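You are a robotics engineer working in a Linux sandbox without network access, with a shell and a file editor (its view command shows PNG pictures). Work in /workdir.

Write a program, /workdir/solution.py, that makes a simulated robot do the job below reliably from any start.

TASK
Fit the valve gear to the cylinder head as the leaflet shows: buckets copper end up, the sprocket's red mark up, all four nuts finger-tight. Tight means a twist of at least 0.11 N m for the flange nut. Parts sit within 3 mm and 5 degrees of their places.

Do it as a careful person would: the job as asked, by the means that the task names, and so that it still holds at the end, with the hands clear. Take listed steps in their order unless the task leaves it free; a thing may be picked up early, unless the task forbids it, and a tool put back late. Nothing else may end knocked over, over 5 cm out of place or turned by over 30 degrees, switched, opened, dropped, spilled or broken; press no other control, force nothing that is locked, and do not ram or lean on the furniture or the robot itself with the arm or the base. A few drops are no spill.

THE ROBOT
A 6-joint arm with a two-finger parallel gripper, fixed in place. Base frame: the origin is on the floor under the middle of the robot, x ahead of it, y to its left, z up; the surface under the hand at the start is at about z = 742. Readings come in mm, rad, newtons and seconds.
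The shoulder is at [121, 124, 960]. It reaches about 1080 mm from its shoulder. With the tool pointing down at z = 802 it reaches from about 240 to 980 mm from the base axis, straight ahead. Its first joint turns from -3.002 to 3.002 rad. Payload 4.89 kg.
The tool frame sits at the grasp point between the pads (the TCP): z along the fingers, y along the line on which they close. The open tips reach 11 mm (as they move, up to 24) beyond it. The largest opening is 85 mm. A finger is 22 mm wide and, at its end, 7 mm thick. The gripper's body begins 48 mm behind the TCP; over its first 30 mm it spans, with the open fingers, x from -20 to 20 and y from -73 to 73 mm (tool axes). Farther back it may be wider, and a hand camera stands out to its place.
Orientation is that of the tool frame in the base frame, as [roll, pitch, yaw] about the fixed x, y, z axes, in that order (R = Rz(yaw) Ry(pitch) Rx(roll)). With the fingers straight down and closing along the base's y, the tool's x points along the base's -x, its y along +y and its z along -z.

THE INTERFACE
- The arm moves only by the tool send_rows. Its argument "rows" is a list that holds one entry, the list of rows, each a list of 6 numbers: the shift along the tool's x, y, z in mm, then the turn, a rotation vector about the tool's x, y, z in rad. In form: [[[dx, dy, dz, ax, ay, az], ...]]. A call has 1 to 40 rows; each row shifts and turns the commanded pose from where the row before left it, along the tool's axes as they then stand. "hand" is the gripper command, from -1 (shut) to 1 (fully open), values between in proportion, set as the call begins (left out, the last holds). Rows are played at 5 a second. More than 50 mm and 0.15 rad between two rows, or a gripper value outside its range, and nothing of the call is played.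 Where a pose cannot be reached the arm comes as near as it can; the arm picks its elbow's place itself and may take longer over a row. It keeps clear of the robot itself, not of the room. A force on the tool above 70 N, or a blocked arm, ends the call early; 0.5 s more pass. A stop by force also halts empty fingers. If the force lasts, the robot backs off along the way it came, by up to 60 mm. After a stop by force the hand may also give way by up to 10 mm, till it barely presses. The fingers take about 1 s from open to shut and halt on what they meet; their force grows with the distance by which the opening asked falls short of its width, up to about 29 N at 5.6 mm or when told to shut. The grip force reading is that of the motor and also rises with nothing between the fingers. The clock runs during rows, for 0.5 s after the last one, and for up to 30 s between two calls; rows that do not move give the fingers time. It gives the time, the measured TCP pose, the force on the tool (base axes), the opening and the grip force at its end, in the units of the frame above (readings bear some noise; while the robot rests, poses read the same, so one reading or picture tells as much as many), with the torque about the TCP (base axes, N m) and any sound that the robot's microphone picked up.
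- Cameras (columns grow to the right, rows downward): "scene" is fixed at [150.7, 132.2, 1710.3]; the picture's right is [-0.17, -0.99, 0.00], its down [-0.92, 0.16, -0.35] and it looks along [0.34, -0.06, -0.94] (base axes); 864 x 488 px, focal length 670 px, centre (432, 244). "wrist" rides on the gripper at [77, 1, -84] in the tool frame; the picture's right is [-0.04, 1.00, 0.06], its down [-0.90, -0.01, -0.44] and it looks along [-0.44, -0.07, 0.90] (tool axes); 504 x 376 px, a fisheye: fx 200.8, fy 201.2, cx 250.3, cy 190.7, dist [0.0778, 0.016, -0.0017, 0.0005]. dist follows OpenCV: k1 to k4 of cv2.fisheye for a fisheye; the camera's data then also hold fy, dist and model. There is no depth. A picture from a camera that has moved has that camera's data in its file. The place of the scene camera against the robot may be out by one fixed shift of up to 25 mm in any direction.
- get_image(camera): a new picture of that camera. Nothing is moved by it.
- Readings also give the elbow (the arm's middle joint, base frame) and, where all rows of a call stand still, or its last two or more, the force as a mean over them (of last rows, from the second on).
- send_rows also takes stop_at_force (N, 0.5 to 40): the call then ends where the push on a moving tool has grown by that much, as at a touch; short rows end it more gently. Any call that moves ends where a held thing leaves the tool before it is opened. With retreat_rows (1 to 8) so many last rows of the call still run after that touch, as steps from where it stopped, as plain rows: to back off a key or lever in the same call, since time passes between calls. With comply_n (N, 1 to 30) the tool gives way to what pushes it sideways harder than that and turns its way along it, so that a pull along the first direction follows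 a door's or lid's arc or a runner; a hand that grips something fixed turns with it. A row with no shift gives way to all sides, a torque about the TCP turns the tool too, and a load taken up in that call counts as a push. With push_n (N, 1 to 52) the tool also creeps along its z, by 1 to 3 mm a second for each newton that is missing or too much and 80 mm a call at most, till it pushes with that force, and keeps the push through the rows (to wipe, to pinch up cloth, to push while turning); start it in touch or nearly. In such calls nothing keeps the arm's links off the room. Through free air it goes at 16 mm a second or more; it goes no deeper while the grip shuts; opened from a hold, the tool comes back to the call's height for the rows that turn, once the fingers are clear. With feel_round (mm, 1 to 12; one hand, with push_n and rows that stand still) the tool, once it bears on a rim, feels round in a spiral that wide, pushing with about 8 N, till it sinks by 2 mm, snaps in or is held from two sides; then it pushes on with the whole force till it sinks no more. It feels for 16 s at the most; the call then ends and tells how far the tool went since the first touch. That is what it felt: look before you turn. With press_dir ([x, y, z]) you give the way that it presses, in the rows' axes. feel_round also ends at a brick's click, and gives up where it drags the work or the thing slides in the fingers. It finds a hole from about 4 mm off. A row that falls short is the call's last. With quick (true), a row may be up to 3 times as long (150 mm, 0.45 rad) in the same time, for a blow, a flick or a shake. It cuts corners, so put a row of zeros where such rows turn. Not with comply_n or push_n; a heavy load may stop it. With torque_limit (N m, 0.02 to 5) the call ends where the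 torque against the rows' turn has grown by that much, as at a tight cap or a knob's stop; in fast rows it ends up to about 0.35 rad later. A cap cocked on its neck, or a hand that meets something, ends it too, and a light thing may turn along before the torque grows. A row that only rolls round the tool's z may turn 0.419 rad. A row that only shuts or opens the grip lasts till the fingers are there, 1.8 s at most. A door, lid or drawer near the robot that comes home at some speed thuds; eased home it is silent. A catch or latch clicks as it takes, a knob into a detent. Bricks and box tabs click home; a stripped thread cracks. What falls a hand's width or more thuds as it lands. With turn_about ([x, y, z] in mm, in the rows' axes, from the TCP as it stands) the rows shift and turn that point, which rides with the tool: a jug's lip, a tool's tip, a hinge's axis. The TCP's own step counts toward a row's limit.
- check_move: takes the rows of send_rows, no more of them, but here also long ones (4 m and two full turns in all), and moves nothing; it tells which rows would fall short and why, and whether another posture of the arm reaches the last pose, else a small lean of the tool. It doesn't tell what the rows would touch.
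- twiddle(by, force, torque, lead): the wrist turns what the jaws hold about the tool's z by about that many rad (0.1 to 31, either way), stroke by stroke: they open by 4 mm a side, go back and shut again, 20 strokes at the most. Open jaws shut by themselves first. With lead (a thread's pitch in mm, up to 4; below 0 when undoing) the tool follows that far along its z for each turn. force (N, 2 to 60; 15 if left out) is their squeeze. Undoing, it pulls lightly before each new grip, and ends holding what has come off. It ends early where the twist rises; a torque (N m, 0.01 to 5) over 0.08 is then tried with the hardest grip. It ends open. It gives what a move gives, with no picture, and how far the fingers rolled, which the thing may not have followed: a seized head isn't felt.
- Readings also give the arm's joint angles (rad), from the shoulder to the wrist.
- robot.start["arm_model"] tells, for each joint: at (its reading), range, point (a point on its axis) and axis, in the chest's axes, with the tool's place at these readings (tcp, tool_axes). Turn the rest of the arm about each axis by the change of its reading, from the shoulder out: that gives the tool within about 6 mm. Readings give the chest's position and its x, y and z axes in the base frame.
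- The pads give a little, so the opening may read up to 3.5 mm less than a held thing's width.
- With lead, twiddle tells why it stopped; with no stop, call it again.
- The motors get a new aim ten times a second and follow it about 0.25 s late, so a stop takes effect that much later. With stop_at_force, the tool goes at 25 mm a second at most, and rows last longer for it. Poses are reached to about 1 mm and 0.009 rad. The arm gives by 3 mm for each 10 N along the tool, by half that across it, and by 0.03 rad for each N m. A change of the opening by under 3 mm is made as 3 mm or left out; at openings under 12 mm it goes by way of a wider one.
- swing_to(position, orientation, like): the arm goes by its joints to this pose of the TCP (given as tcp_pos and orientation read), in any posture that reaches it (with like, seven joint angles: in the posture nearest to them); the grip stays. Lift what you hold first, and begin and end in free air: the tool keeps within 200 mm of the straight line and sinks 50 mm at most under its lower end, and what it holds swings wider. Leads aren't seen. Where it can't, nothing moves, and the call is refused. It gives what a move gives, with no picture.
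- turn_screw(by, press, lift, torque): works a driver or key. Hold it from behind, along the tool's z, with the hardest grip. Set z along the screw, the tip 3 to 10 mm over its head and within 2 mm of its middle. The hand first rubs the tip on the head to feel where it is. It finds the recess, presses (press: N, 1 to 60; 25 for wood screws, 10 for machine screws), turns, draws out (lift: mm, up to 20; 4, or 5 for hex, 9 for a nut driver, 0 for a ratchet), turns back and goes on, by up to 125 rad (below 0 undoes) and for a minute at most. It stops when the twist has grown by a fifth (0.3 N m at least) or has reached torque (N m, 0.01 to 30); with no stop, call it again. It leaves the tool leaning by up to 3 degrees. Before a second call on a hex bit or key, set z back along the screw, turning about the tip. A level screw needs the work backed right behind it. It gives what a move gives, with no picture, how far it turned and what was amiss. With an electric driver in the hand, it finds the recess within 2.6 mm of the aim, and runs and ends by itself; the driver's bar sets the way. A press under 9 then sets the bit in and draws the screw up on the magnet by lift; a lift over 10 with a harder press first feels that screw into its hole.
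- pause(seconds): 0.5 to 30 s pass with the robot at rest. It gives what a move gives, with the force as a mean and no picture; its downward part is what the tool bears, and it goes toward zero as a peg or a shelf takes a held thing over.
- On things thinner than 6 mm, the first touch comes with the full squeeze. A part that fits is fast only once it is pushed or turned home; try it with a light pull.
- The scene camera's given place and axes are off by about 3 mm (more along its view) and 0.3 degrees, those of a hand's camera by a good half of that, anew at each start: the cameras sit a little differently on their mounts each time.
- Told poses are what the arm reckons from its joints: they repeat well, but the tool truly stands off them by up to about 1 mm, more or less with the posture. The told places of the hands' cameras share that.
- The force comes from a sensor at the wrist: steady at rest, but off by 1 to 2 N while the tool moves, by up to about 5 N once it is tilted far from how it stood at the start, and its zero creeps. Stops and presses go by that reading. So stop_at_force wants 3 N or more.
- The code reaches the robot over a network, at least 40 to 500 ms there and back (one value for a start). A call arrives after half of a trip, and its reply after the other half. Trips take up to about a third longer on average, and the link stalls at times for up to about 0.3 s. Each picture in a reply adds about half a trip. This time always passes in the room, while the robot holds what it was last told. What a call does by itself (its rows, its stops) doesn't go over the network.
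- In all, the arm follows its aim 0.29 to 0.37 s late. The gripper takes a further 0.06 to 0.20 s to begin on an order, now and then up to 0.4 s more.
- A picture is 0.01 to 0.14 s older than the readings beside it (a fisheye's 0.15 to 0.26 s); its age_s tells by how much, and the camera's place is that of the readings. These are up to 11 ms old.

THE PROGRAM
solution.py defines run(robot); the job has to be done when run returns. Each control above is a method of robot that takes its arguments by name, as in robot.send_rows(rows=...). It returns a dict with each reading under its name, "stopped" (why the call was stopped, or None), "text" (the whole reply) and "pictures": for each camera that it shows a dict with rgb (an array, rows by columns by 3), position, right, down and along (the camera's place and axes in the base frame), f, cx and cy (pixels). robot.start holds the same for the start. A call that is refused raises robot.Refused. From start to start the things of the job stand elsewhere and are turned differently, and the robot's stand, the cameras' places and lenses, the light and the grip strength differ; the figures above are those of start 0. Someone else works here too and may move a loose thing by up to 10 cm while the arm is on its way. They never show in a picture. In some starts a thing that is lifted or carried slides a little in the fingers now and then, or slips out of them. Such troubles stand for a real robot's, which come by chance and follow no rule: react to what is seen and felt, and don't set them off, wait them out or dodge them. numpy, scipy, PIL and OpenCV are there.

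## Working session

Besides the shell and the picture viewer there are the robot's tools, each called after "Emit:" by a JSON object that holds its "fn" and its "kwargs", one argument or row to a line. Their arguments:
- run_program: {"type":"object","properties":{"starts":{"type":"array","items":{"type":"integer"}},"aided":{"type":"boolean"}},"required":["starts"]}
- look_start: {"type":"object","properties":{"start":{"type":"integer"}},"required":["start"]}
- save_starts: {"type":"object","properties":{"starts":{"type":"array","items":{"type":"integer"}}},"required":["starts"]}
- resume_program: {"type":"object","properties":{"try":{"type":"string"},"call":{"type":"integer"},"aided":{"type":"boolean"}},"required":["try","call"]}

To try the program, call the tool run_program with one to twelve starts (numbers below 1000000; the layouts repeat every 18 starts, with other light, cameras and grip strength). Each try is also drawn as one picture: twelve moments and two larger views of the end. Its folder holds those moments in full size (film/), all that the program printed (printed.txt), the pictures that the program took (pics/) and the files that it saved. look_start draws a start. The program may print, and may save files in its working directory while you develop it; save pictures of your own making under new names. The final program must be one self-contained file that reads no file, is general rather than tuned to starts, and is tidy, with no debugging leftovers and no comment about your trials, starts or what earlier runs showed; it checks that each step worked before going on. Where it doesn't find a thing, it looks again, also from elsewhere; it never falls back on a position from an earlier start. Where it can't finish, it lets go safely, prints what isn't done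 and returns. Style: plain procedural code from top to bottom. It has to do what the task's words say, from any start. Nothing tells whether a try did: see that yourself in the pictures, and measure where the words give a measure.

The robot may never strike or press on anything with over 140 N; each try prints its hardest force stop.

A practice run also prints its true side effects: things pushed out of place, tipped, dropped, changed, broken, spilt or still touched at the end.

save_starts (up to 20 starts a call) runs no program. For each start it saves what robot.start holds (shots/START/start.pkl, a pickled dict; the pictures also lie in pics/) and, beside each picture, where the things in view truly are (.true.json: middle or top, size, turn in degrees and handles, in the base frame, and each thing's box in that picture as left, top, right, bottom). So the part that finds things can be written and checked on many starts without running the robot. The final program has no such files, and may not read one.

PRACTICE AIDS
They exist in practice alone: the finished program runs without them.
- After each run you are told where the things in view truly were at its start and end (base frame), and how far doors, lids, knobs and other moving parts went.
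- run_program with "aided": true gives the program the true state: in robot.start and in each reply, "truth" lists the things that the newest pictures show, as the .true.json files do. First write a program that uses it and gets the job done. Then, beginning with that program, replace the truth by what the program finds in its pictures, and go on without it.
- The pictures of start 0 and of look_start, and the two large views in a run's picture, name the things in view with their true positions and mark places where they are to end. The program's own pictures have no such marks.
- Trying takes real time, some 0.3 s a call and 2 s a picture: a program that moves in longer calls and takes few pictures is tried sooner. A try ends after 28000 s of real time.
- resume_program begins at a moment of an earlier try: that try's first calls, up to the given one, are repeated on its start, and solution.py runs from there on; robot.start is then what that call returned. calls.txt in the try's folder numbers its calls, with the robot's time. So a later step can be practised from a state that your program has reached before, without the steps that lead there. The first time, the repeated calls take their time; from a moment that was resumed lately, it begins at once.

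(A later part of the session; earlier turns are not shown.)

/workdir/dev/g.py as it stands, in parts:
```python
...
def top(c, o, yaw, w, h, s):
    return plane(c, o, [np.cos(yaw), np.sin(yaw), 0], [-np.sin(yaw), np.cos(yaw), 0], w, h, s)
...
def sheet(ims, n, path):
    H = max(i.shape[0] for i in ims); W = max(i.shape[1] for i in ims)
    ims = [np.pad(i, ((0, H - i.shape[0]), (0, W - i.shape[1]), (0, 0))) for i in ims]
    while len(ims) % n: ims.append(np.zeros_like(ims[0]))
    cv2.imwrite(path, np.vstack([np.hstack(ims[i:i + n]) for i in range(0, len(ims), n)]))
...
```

```bash
cd /workdir && cat dev/g.py && cat dev/t2.py && cat dev/x_base.py dev/x_go.py
```

```text
import pickle, cv2, numpy as np, json, glob
from scipy.spatial.transform import Rotation as Ro
from scipy.optimize import least_squares
np.set_printoptions(precision=2, suppress=True, linewidth=170)
def axes(c): return np.array([c['right'], c['down'], c['along']], float)
def project(c, P):
    q = (np.asarray(P, float) - c['position']) @ axes(c).T
    if 'dist' not in c:
        return np.stack([c['cx'] + c['f'] * q[..., 0] / q[..., 2], c['cy'] + c['f'] * q[..., 1] / q[..., 2]], -1)
    r = np.hypot(q[..., 0], q[..., 1]) + 1e-9
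    t = np.arctan2(r, q[..., 2]); k = c['dist']; t2 = t * t
    d = t * (1 + t2 * (k[0] + t2 * (k[1] + t2 * (k[2] + t2 * k[3])))) / r
    return np.stack([c['cx'] + c['f'] * q[..., 0] * d, c['cy'] + c['fy'] * q[..., 1] * d], -1)
def ray(c, uv):
    uv = np.asarray(uv, float)
    x = (uv[..., 0] - c['cx']) / c['f']; y = (uv[..., 1] - c['cy']) / c.get('fy', c['f'])
    if 'dist' not in c:
        d = np.stack([x, y, np.ones_like(x)], -1)
    else:
        r = np.hypot(x, y) + 1e-12; t = r.copy(); k = c['dist']
        for _ in range(20):
            t2 = t * t; t = r / (1 + t2 * (k[0] + t2 * (k[1] + t2 * (k[2] + t2 * k[3]))))
        d = np.stack([x / r * np.sin(t), y / r * np.sin(t), np.cos(t)], -1)
    d = d @ axes(c)
    return d / np.linalg.norm(d, axis=-1, keepdims=True)
def onz(c, uv, z):
    d = ray(c, uv); return c['position'] + d * ((z - c['position'][2]) / d[..., 2])[..., None]
def tri(cs, uvs):
    A = np.zeros((3, 3)); b = np.zeros(3)
    for c, uv in zip(cs, uvs):
        d = ray(c, uv); M = np.eye(3) - np.outer(d, d); A += M; b += M @ c['position']
    P = np.linalg.solve(A, b)
    return P, max(np.linalg.norm(project(c, P) - uv) for c, uv in zip(cs, uvs))
def plane(c, o, ex, ey, w, h, s):
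    u = np.arange(-w, w + 1e-6, s); v = np.arange(h, -h - 1e-6, -s)
    P = np.asarray(o, float) + u[None, :, None] * np.asarray(ex, float) + v[:, None, None] * np.asarray(ey, float)
    m = project(c, P).astype(np.float32)
    return cv2.remap(np.ascontiguousarray(c['rgb'][:, :, ::-1]), m[..., 0], m[..., 1], cv2.INTER_CUBIC)
def top(c, o, yaw, w, h, s):
    return plane(c, o, [np.cos(yaw), np.sin(yaw), 0], [-np.sin(yaw), np.cos(yaw), 0], w, h, s)
def grid(im, w, h, s, d=10):
    im = im.copy()
    for x in range(-int(w // d) * d, int(w) + 1, d):
        for y in range(-int(h // d) * d, int(h) + 1, d):
            cv2.circle(im, (int(round((x + w) / s)), int(round((h - y) / s))), 2 if x * y == 0 else 1, (0, 255, 0), -1)
    return im
def sheet(ims, n, path):
    H = max(i.shape[0] for i in ims); W = max(i.shape[1] for i in ims)
    ims = [np.pad(i, ((0, H - i.shape[0]), (0, W - i.shape[1]), (0, 0))) for i in ims]
    while len(ims) % n: ims.append(np.zeros_like(ims[0]))
    cv2.imwrite(path, np.vstack([np.hstack(ims[i:i + n]) for i in range(0, len(ims), n)]))
def pose(r):
    return np.array(r['tcp_pos'], float), Ro.from_euler('xyz', r['orientation']).as_matrix()
def fixcam(c, d):
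    A = axes(c); A2 = Ro.from_rotvec(d[3:6]).as_matrix() @ A
    return dict(c, position=c['position'] + d[:3] @ A, right=A2[0], down=A2[1], along=A2[2])
def edges(c, P, N, reach, sign=None):
    uv = project(c, P); T = project(c, P + 0.3 * N[1]) - uv
    n = np.stack([T[:, 1], -T[:, 0]], 1); n /= np.linalg.norm(n, axis=1, keepdims=True) + 1e-9
    n *= np.sign(np.sum(n * (project(c, P + 0.3 * N[0]) - uv), 1))[:, None]
    s = np.arange(-reach - 1, reach + 1.01, 0.25)
    m = (uv[:, None] + s[None, :, None] * n[:, None]).astype(np.float32)
    im = cv2.GaussianBlur(c['rgb'].astype(np.float32), (0, 0), 0.6)
    v = cv2.remap(im, m[..., 0], m[..., 1], cv2.INTER_CUBIC)
    d = v[:, 4:] - v[:, :-4]; s = s[2:-2]
    g = np.linalg.norm(d, axis=2) / 1.73
    if sign is not None: g = np.where(sign[:, None] * d.mean(2) < 0, 0, g)
    k = np.clip(g.argmax(1), 1, len(s) - 2); i = np.arange(len(k))
    a, b, e = g[i, k - 1], g[i, k], g[i, k + 1]
    ok = (b >= a) & (b >= e) & (b > 2.5)
    off = s[k] + 0.125 * (a - e) / np.minimum(a - 2 * b + e, -1e-6)
    ok &= (uv[:, 0] > 8) & (uv[:, 0] < 495) & (uv[:, 1] > 8) & (uv[:, 1] < 368)
    return uv + off[:, None] * n, n, np.where(ok, b, 0)
def circ(c, r, n):
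    a = np.arange(n) * 2 * np.pi / n; N = np.stack([np.cos(a), np.sin(a), 0 * a], 1)
    return np.array(c) + r * N, N, np.stack([-np.sin(a), np.cos(a), 0 * a], 1)
def line(a, b, N, n):
    a = np.array(a, float); b = np.array(b, float); t = (np.arange(n) + 1) / (n + 1)
    return a + t[:, None] * (b - a), np.tile(np.array(N, float), (n, 1)), np.tile((b - a) / np.linalg.norm(b - a), (n, 1))
def hidden(P, eye, boxes):
    d = eye - P; out = np.zeros(len(P), bool)
    for lo, hi in boxes:
        t0 = (np.array(lo) - P) / d; t1 = (np.array(hi) - P) / d
        a = np.minimum(t0, t1).max(1); b = np.maximum(t0, t1).min(1)
        out |= (b > np.maximum(a, 0.004)) & (a < 1)
    return out
from g import *
import sys
L=pickle.load(open('runs/004_start0/log.pkl','rb'))
C=[r['pictures']['wrist'] for t,r in L if t=='head']; PS=[pose(r) for t,r in L if t=='pose']
G=dict(b1=25.,b2=76.,br=14.,px=20.,py=44.,pr=4.,x0=-98.,x1=98.,y0=-42.,y1=52.,sx=50.5,sy=24.,sz=53.,sr=4.,bx=119.,by0=-58.,by1=58.,bz=-46.,bR=5.2,pw=8.,pl=33.,ph=22.,ur=9.5)
keys=list(G)
def model(g):
    F=[];sg=[];nm=[]
    def add(f,s,n): F.append(f); sg.extend([s]*len(f[0])); nm.extend([n]*len(f[0]))
    for s in (-1,1):
        add(circ([s*g['b1'],0,0],g['br'],40),1,'bore');add(circ([s*g['b2'],0,0],g['br'],40),1,'bore')
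        add(circ([s*g['px'],g['py'],0],g['pr'],16),1,'hole')
        for t in (-1,1):
            add(circ([s*g['sx'],t*g['sy'],g['sz']],g['sr'],16),0,'stud')
            add(line([s*g['sx']+t*g['pw'],-g['pl'],g['ph']],[s*g['sx']+t*g['pw'],-10,g['ph']],[t,0,0],6),0,'ped')
            add(line([s*g['sx']+t*g['pw'],g['pl'],g['ph']],[s*g['sx']+t*g['pw'],10,g['ph']],[t,0,0],6),0,'ped')
            add(line([s*g['sx']-g['pw'],t*g['pl'],g['ph']],[s*g['sx']+g['pw'],t*g['pl'],g['ph']],[0,t,0],4),0,'ped')
            add(line([s*g['sx']-g['pw'],t*g['ur'],g['ph']],[s*g['sx']+g['pw'],t*g['ur'],g['ph']],[0,t,0],4),0,'ped')
        add(circ([s*g['bx'],g['by0'],g['bz']],g['bR'],12),-1,'bolt');add(circ([s*g['bx'],g['by1'],g['bz']],g['bR'],12),-1,'bolt')
    add(line([g['x0'],g['y1'],0],[g['x1'],g['y1'],0],[0,1,0],30),0,'out')
    add(line([g['x0'],g['y0'],0],[g['x1'],g['y0'],0],[0,-1,0],30),-1,'out')
    add(line([g['x0'],g['y0'],0],[g['x0'],g['y1'],0],[-1,0,0],15),0,'out')
    add(line([g['x1'],g['y0'],0],[g['x1'],g['y1'],0],[1,0,0],15),0,'out')
    return [np.vstack([f[k] for f in F]) for k in range(3)]+[np.array(sg),np.array(nm)]
x=np.r_[502.,66.,792.,np.radians(-84.7),np.zeros(6),[G[k] for k in keys]]
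def unpack(x): return x[:3],Ro.from_euler('z',x[3]).as_matrix(),x[4:10]*[1,1,1,.001,.001,.001],dict(zip(keys,x[10:]))
for it,reach in enumerate((7,5,4,4,3,3,2,2,1.5,1.5)):
    o,R,d,g=unpack(x); P,N,T,sg,nm=model(g); obs=[]
    boxes=[([s*g['sx']-g['pw']-.0,-g['pl'],0],[s*g['sx']+g['pw']+.0,g['pl'],g['ph']]) for s in(-1,1)]+[([s*g['sx']-4.5,t*g['sy']-4.5,0],[s*g['sx']+4.5,t*g['sy']+4.5,g['sz']]) for s in(-1,1) for t in (-1,1)]+[([g['x0'],g['y0']-10,-50],[g['x1'],g['y1'],0])]
    for c,(p,Q) in zip(C,PS):
        c2=fixcam(c,d); W=P@R.T+o
        uv,n,w=edges(c2,W,(N@R.T,T@R.T),reach,sg)
        ok=(w>3)&~hidden(P,R.T@(c2['position']-o),boxes)&~hidden((W-p)@Q,Q.T@(c2['position']-p),[([-14,38,-80],[14,75,15]),([-14,-75,-80],[14,-38,15]),([-40,-75,-150],[30,75,-45])])
        obs.append((ok,uv[ok],n[ok]))
    x0=x.copy()
    def res(x):
        o,R,d,g=unpack(x); W=model(g)[0]@R.T+o
        return np.concatenate([np.sum((project(fixcam(c,d),W[ok])-uv)*n,1) for c,(ok,uv,n) in zip(C,obs)]+[(x-x0)[10:]*(30 if it<1 else .01)])
    s=least_squares(res,x,loss='cauchy',f_scale=max(.3,reach/5),max_nfev=20); x=s.x
    print(it,np.median(abs(s.fun)),x[:3],np.degrees(x[3]),x[4:10])
print({k:round(float(v),2) for k,v in unpack(x)[3].items()})
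o,R,d,g=unpack(x); W=model(g)[0]@R.T+o
print('offset in tool',PS[0][1].T@(fixcam(C[0],d)['position']-C[0]['position']))
ims=[]
for c,(ok,uv,n) in zip(C,obs):
    c2=fixcam(c,d)
    f=lambda t:np.sum((project(c2,W[ok]+t)-uv)*n,1)
    s=least_squares(f,np.zeros(3),loss='cauchy',f_scale=.3); print(s.x,np.median(abs(s.fun)).round(2),ok.sum())
    im=cv2.resize(c['rgb'][:,:,::-1],None,fx=3,fy=3,interpolation=cv2.INTER_CUBIC)
    for q in project(c2,W[ok]): cv2.circle(im,tuple(np.round(q*3+1).astype(int)),1,(0,255,0),-1)
    ims.append(im[100:750,300:1200])
sheet([ims[i] for i in (0,1,4,7)],2,'v/a.png')
np.save('dev/cal0.npy',d)
import pickle, time
import numpy as np, cv2
from scipy.spatial.transform import Rotation as Ro
S = {}
LOG = []
def down(yaw):
    # tool pointing down, camera on the side opposite to 'yaw'
    return Ro.from_euler('z', yaw).as_matrix() @ np.diag([-1., 1., -1.])
def pose(r):
    return np.array(r['tcp_pos'], float), Ro.from_euler('xyz', r['orientation']).as_matrix()
def rows_to(p0, R0, p1, R1, step=45., turn=0.14):
    rv = Ro.from_matrix(R0.T @ R1).as_rotvec()
    n = max(1, int(np.ceil(max(np.linalg.norm(p1 - p0) / step, np.linalg.norm(rv) / turn))))
    rows = []
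    for k in range(n):
        Rk = R0 @ Ro.from_rotvec(rv * k / n).as_matrix()
        rows.append([float(v) for v in np.r_[Rk.T @ (p1 - p0) / n, rv / n]])
    return rows
def go(robot, p, R, step=45., still=0, **kw):
    p0, R0 = pose(S['r'])
    rows = rows_to(p0, R0, np.array(p, float), R, step) + [[0.] * 6] * still
    for i in range(0, len(rows), 40):
        r = robot.send_rows(rows=[rows[i:i + 40]], **kw)
        S['r'] = r
        if r['stopped']: break
    q, Q = pose(r)
    print('go', np.round(p, 1), 'err', np.round(q - p, 2), np.round(Ro.from_matrix(R.T @ Q).as_rotvec(), 4), 't', r['t'], 'F', r['ft_force'], 'gap', r['finger_gap'], r['stopped'], list(r['pictures']))
    return r
def snap(robot, tag, cam='wrist'):
    r = robot.get_image(camera=cam)
    LOG.append((tag, r))
    return r
def dump():
    pickle.dump(LOG, open('log.pkl', 'wb'))
def unproject_pin(c, uv, z):
    d = c['along'] + c['right'] * (uv[0] - c['cx']) / c['f'] + c['down'] * (uv[1] - c['cy']) / c['f']
    return c['position'] + d * (z - c['position'][2]) / d[2]
def goc(robot, p, R, step=45., still=0, tag=None, **kw):
    p0, R0 = S['cmd']
    p = np.array(p, float)
    rows = rows_to(p0, R0, p, R, step) + [[0.] * 6] * still
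    for i in range(0, len(rows), 40):
        r = robot.send_rows(rows=[rows[i:i + 40]], **kw)
        S['r'] = r
        if r['stopped']: break
    q, Q = pose(r)
    S['cmd'] = (p, R)
    if r['stopped']:
        d = p - p0
        S['cmd'] = (p0 + d * (d @ (q - p0)) / max(d @ d, 1e-9), R)
    if 'push_n' in kw: S['cmd'] = (q, R)
    if tag is not None or r['stopped']:
        print(tag, np.round(p, 1), 'err', np.round(q - p, 2), 't', r['t'], 'F', r['ft_force'], 'M', r['moment'], 'gap', r['finger_gap'], r['gripper_force'], (r['stopped'] or '')[:70])
    return r
def grip(robot, gap):
    r = robot.send_rows(rows=[[[0] * 6]], hand=gap / 42.5 - 1); S['r'] = r
    print('grip', gap, r['finger_gap'], r['gripper_force'], r['ft_force'], r['stopped'] or '')
def shot(robot, tag):
    r = robot.get_image(camera='wrist'); r['pose'] = S['r']; LOG.append((tag, r)); return r
def tell(r, name):
    print([(t['centre'], t['yaw'], t['tilt']) for t in r['truth'] if t['name'] == name])
```

View /workdir/start0/pics/000_scene.png

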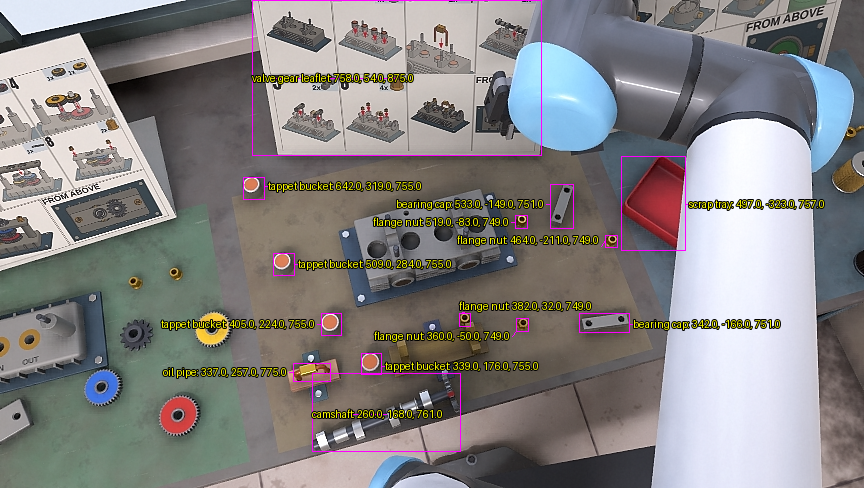

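```bash
cd /workdir && cat dev/x5.py; for d in runs/009*; do echo $d $(wc -l < $d/printed.txt) $(grep -c short $d/printed.txt); done; head -30 runs/009_start2/printed.txt; cat shots/0/pics/*scene*.true.json | head -c 2500; ls shots/0 shots/0/pics
```

```text
def run(robot):
    S['r'] = robot.start
    S['cmd'] = pose(robot.start)
    LOG.append(('start', robot.start))
    tr = robot.start['truth']
    pipe = [t for t in tr if t['name'] == 'oil pipe'][0]
    hy = np.radians(pipe['yaw']); H = Ro.from_euler('z', hy).as_matrix()
    O = np.array(pipe['centre']) + H @ [205.4, 146, 19]; T = O[2] - 52
    R0 = down(hy + np.pi / 2)
    def view(xyz, dy, tag, tilt=0, roll=0, **kw):
        R = down(hy + np.pi / 2 + dy) @ Ro.from_rotvec([roll, tilt, 0]).as_matrix()
        p = O + H @ xyz - R @ [80, 0, -83]
        r = goc(robot, p, R, still=1, **kw)
        if any('out of reach' in k for k in r):
            print('short', tag, xyz, dy); S['cmd'] = pose(r)
        shot(robot, tag)
    p = S['cmd'][0]
    goc(robot, [p[0], p[1], 1100], S['cmd'][1])
    q = O + H @ [0, -30, 0]
    goc(robot, [q[0], q[1], 1100], R0)
    view([0, -60, 290], 0, 'over')
    view([0, -10, 175], 0, 'head')
    view([-20, 0, 175], -1.57, 'head')
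    view([-90, 0, 150], -1.57, 'head', tilt=-.3)
    view([20, 0, 175], 1.57, 'head')
    view([90, 0, 150], 1.57, 'head', tilt=-.3)
    for x, y in ((290, -150), (290, 0), (40, 20), (-210, 10), (-210, -150), (40, -160)):
        view([x, y, 240], 0, 'survey')
    seen = {}
    for t in tr:
        n = t['name']; seen[n] = seen.get(n, 0) + 1
        if n in ('tappet bucket', 'flange nut', 'bearing cap', 'oil pipe', 'camshaft') and seen[n] == 1:
            c = H.T @ (np.array(t['centre']) - O)
            view([c[0], c[1], 175], 0, 'A ' + n, hand=0)
            far = abs(c[0]) > 200 or c[1] < -110
            view([c[0], c[1] - (80 if n != 'camshaft' else 0), 130 if far else 175], 0, 'B ' + n)
            p = S['cmd'][0]
            goc(robot, [p[0], p[1], O[2] + 95], R0)
    dump()
runs/009_start10 0 0
runs/009_start11 0 0
runs/009_start12 0 0
runs/009_start13 0 0
runs/009_start14 0 0
runs/009_start16 0 0
runs/009_start2 0 0
runs/009_start3 0 0
runs/009_start5 0 0
runs/009_start6 0 0
runs/009_start8 0 0
runs/009_start9 0 0
{"time_s": 0.0, "things": [{"name": "tappet bucket", "centre": [509.0, 284.0, 755.0], "size": [26.0, 26.0, 27.0], "yaw": -87.0, "tilt": 0, "foot_top_z": [742.0, 769.0], "box": [273, 253, 294, 275]}, {"name": "tappet bucket", "centre": [339.0, 176.0, 755.0], "size": [26.0, 26.0, 27.0], "yaw": 149.0, "tilt": 0, "foot_top_z": [742.0, 769.0], "box": [361, 353, 381, 374]}, {"name": "tappet bucket", "centre": [642.0, 319.0, 755.0], "size": [26.0, 26.0, 27.0], "yaw": 133.0, "tilt": 0, "foot_top_z": [742.0, 769.0], "box": [243, 177, 264, 199]}, {"name": "tappet bucket", "centre": [405.0, 224.0, 755.0], "size": [26.0, 26.0, 27.0], "yaw": -165.0, "tilt": 0, "foot_top_z": [742.0, 769.0], "box": [321, 313, 341, 335]}, {"name": "camshaft", "centre": [260.0, 168.0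, 761.0], "size": [203.0, 54.0, 54.0], "yaw": -79.0, "tilt": 12, "foot_top_z": [721.0, 800.0], "box": [312, 373, 460, 451]}, {"name": "bearing cap", "centre": [342.0, -166.0, 751.0], "size": [16.0, 66.0, 18.0], "yaw": 178.0, "tilt": 0, "foot_top_z": [742.0, 760.0], "box": [579, 313, 629, 332]}, {"name": "bearing cap", "centre": [533.0, -149.0, 751.0], "size": [16.0, 66.0, 18.0], "yaw": -120.0, "tilt": 0, "foot_top_z": [742.0, 760.0], "box": [550, 184, 573, 228]}, {"name": "oil pipe", "centre": [337.0, 257.0, 775.0], "size": [47.0, 12.0, 58.0], "yaw": -84.0, "tilt": 0, "foot_top_z": [746.0, 804.0], "box": [293, 363, 330, 381]}, {"name": "flange nut", "centre": [464.0, -211.0, 749.0], "size": [17.0, 17.0, 14.0], "yaw": -178.0, "tilt": 0, "foot_top_z": [742.0, 756.0], "box": [605, 235, 617, 247]}, {"name": "flange nut", "centre": [382.0, 32.0, 749.0], "size": [17.0, 17.0, 14.0], "yaw": 95.0, "tilt": 0, "foot_top_z": [742.0, 756.0], "box": [459, 313, 470, 326]}, {"name": "flange nut", "centre": [519.0, -83.0, 749.0], "size": [17.0, 17.0, 14.0], "yaw": 90.0, "tilt": 0, "foot_top_z": [742.0, 756.0], "box": [515, 215, 527, 228]}, {"name": "flange nut", "centre": [360.0, -50.0, 749.0], "size": [17.0, 17.0, 14.0], "yaw": 104.0, "tilt": 0, "foot_top_z": [742.0, 756.0], "box": [516, 318, 528, 331]}, {"name": "valve gear leaflet", "centre": [758.0, 54.0, 875.0], "size": [420.0, 193.0, 265.0], "yaw": -100.0, "tilt": 0, "foot_top_z": [742.0, 1007.0], "box": [252, 0, 541, 155]}, {"name": "scrap tray", "centre": [497.0, -323.0, 757.0], "size": [110.0, 140.0, 30.0], "yaw": -48.0, "tilt": 0, "foot_top_z": [742.0, 772.0], "box": [621, 156, 685, 250]}, {"name": "filter cover", "centre": [366.0, -365.0, 777.0], "size": [58.0, 58.0,shots/0:
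pics
start.pkl

shots/0/pics:
000_scene.json
000_scene.png
000_scene.true.json
000_wrist.json
000_wrist.png
000_wrist.true.json
```

```bash
cd /workdir && cat > dev/t1.py <<'E'
from g import *
L=pickle.load(open('runs/009_start2/log.pkl','rb'))
print([t for t,r in L])
sheet([np.ascontiguousarray(r['pictures']['wrist']['rgb'][:,:,::-1]) for t,r in L if t in('over','head','survey')],3,'v/a.png')
sheet([np.ascontiguousarray(r['pictures']['wrist']['rgb'][:,:,::-1]) for t,r in L if t[:2] in('A ','B ')],4,'v/b.png')
E
python3 dev/t1.py
```

```text
['start', 'over', 'head', 'head', 'head', 'head', 'head', 'survey', 'survey', 'survey', 'survey', 'survey', 'survey', 'A tappet bucket', 'B tappet bucket', 'A camshaft', 'B camshaft', 'A bearing cap', 'B bearing cap', 'A oil pipe', 'B oil pipe', 'A flange nut', 'B flange nut']
```

View /workdir/v/a.png

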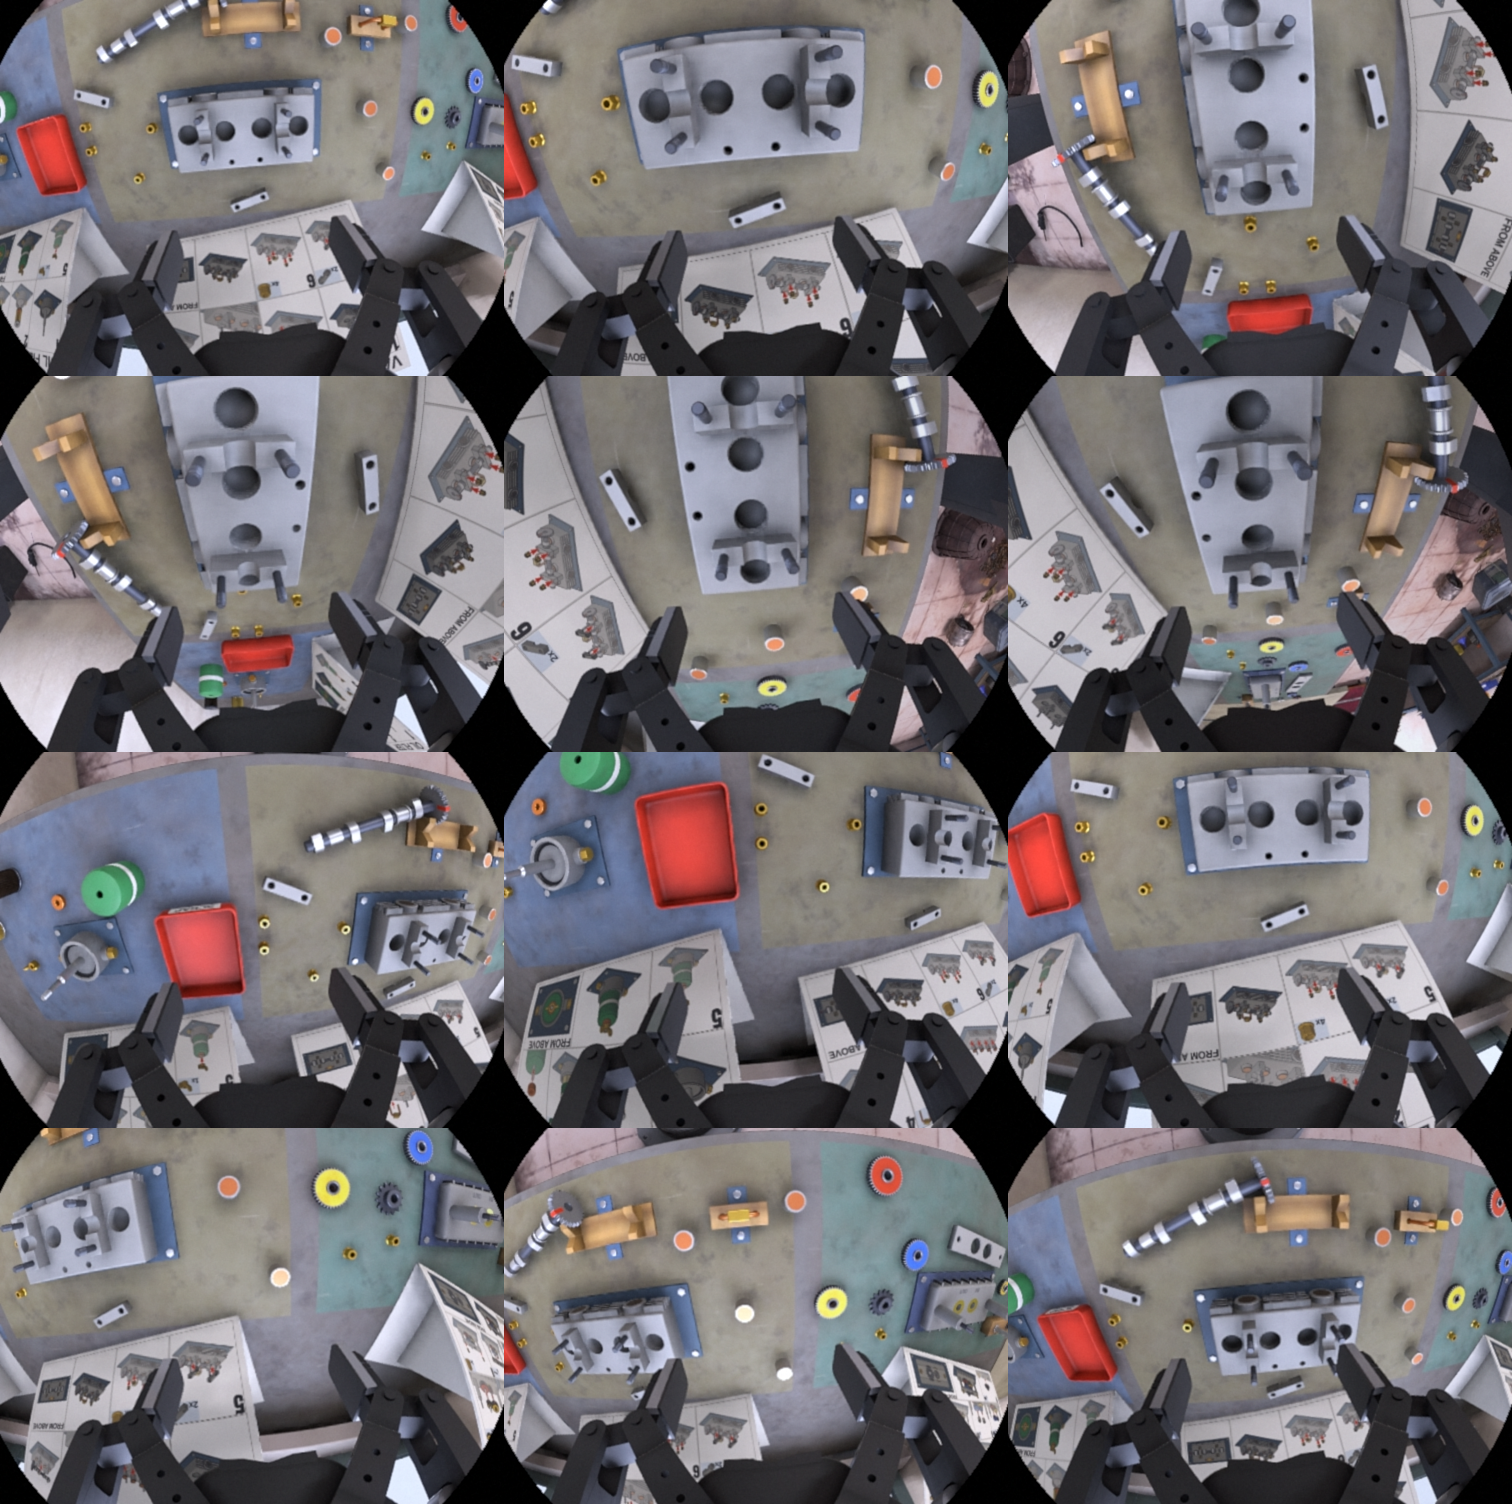

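View /workdir/v/b.png

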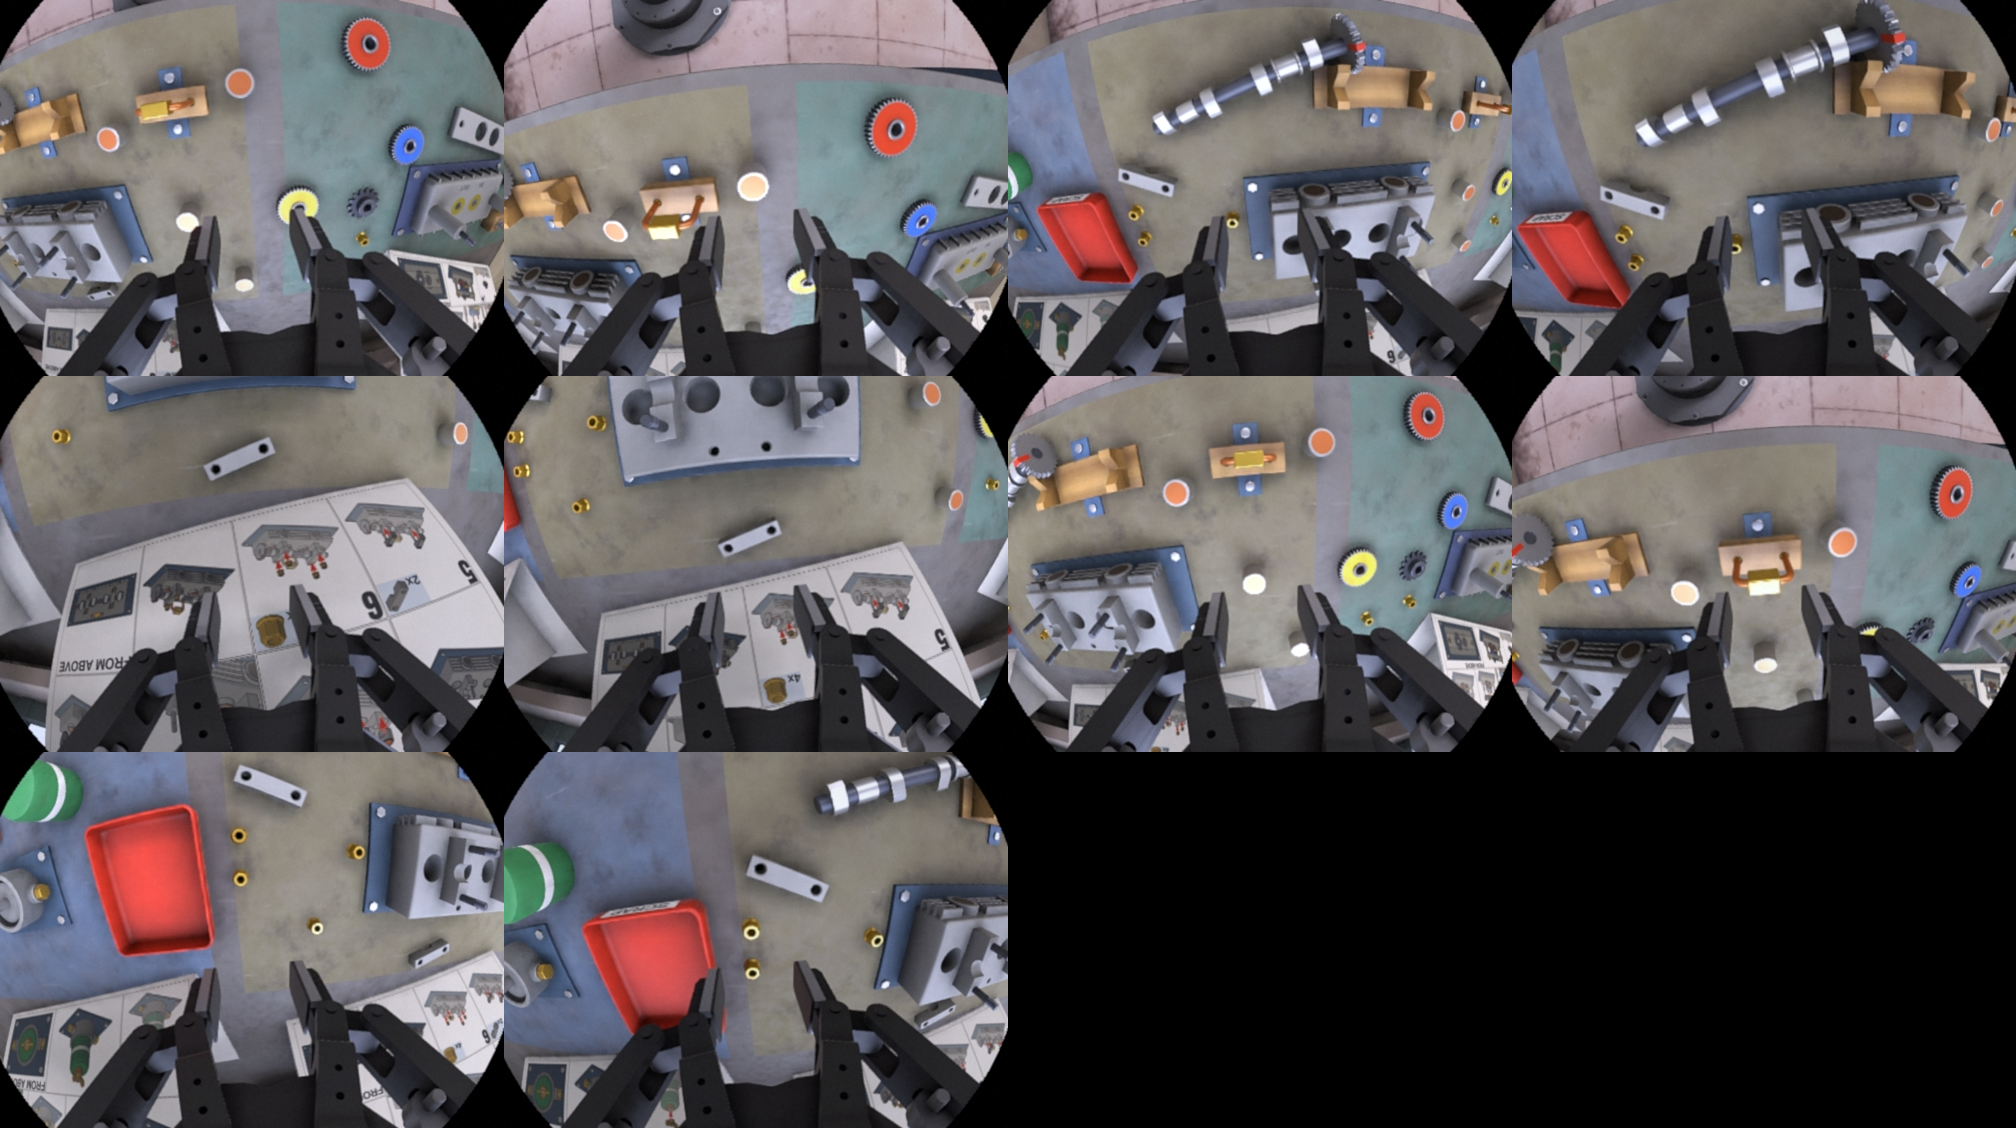

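```bash
cd /workdir && cat > dev/t1.py <<'E'
from g import *
ims=[]
for s in range(18):
    st=pickle.load(open(f'shots/{s}/start.pkl','rb'))
    tr=json.load(open(f'shots/{s}/pics/000_scene.true.json'))['things']
    pipe=[t for t in tr if t['name']=='oil pipe'][0]
    hy=np.radians(pipe['yaw']);H=Ro.from_euler('z',hy).as_matrix()
    if H[1,0]>0: hy+=np.pi;H=Ro.from_euler('z',hy).as_matrix()
    O=np.array(pipe['centre'])+H@[205.4,146,19]
    print(s,O.round(),np.degrees(hy).round(),'base in head',(H.T@(np.array([60,0,0])-O))[:2].round(),'tcp',(H.T@(st['tcp_pos']-O)).round())
    im=top(st['pictures']['scene'],O-[0,0,45],hy,480,280,1.9)
    cv2.putText(im,str(s),(5,20),0,.7,(0,255,255),2)
    ims.append(im)
sheet(ims,4,'v/a.png')
E
python3 dev/t1.py
```

```text
0 [504.  68. 794.] -84.0 base in head [  21. -448.] tcp [143.  -5. 260.]
1 [ 439. -413.  792.] -136.0 base in head [ -14. -560.] tcp [-355. -196.  315.]
2 [ 367. -516.  786.] -142.0 base in head [ -75. -595.] tcp [ -9. -94. 291.]
3 [ 359. -411.  784.] -138.0 base in head [ -53. -505.] tcp [-10. -95. 257.]
4 [ 514. -358.  795.] -128.0 base in head [  -3. -578.] tcp [ 236. -155.  264.]
5 [ 526. -433.  789.] -128.0 base in head [ -54. -633.] tcp [-263. -140.  294.]
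6 [251. 454. 797.] -42.0 base in head [ 162. -465.] tcp [218. 116. 234.]
7 [ 532. -317.  796.] -132.0 base in head [  80. -563.] tcp [ 223. -118.  330.]
8 [ 410. -449.  784.] -130.0 base in head [-119. -557.] tcp [ 142. -224.  257.]
9 [ 472. -271.  791.] -131.0 base in head [  66. -489.] tcp [ 300. -141.  332.]
10 [ 453. -371.  789.] -133.0 base in head [  -3. -540.] tcp [ 20. -28. 235.]
11 [ 454. -505.  790.] -137.0 base in head [ -56. -638.] tcp [-419. -225.  240.]
12 [ 415. -459.  801.] -139.0 base in head [ -33. -579.] tcp [ 105. -186.  294.]
13 [ 415. -363.  791.] -134.0 base in head [ -14. -508.] tcp [-362.  -66.  257.]
14 [ 355. -449.  796.] -136.0 base in head [-100. -527.] tcp [ 267. -131.  319.]
15 [ 459. -472.  791.] -132.0 base in head [ -84. -613.] tcp [-359. -193.  307.]
16 [ 448. -344.  786.] -131.0 base in head [  -5. -519.] tcp [-255.  -98.  324.]
17 [ 444. -441.  798.] -132.0 base in head [ -71. -581.] tcp [-294. -130.  302.]
```

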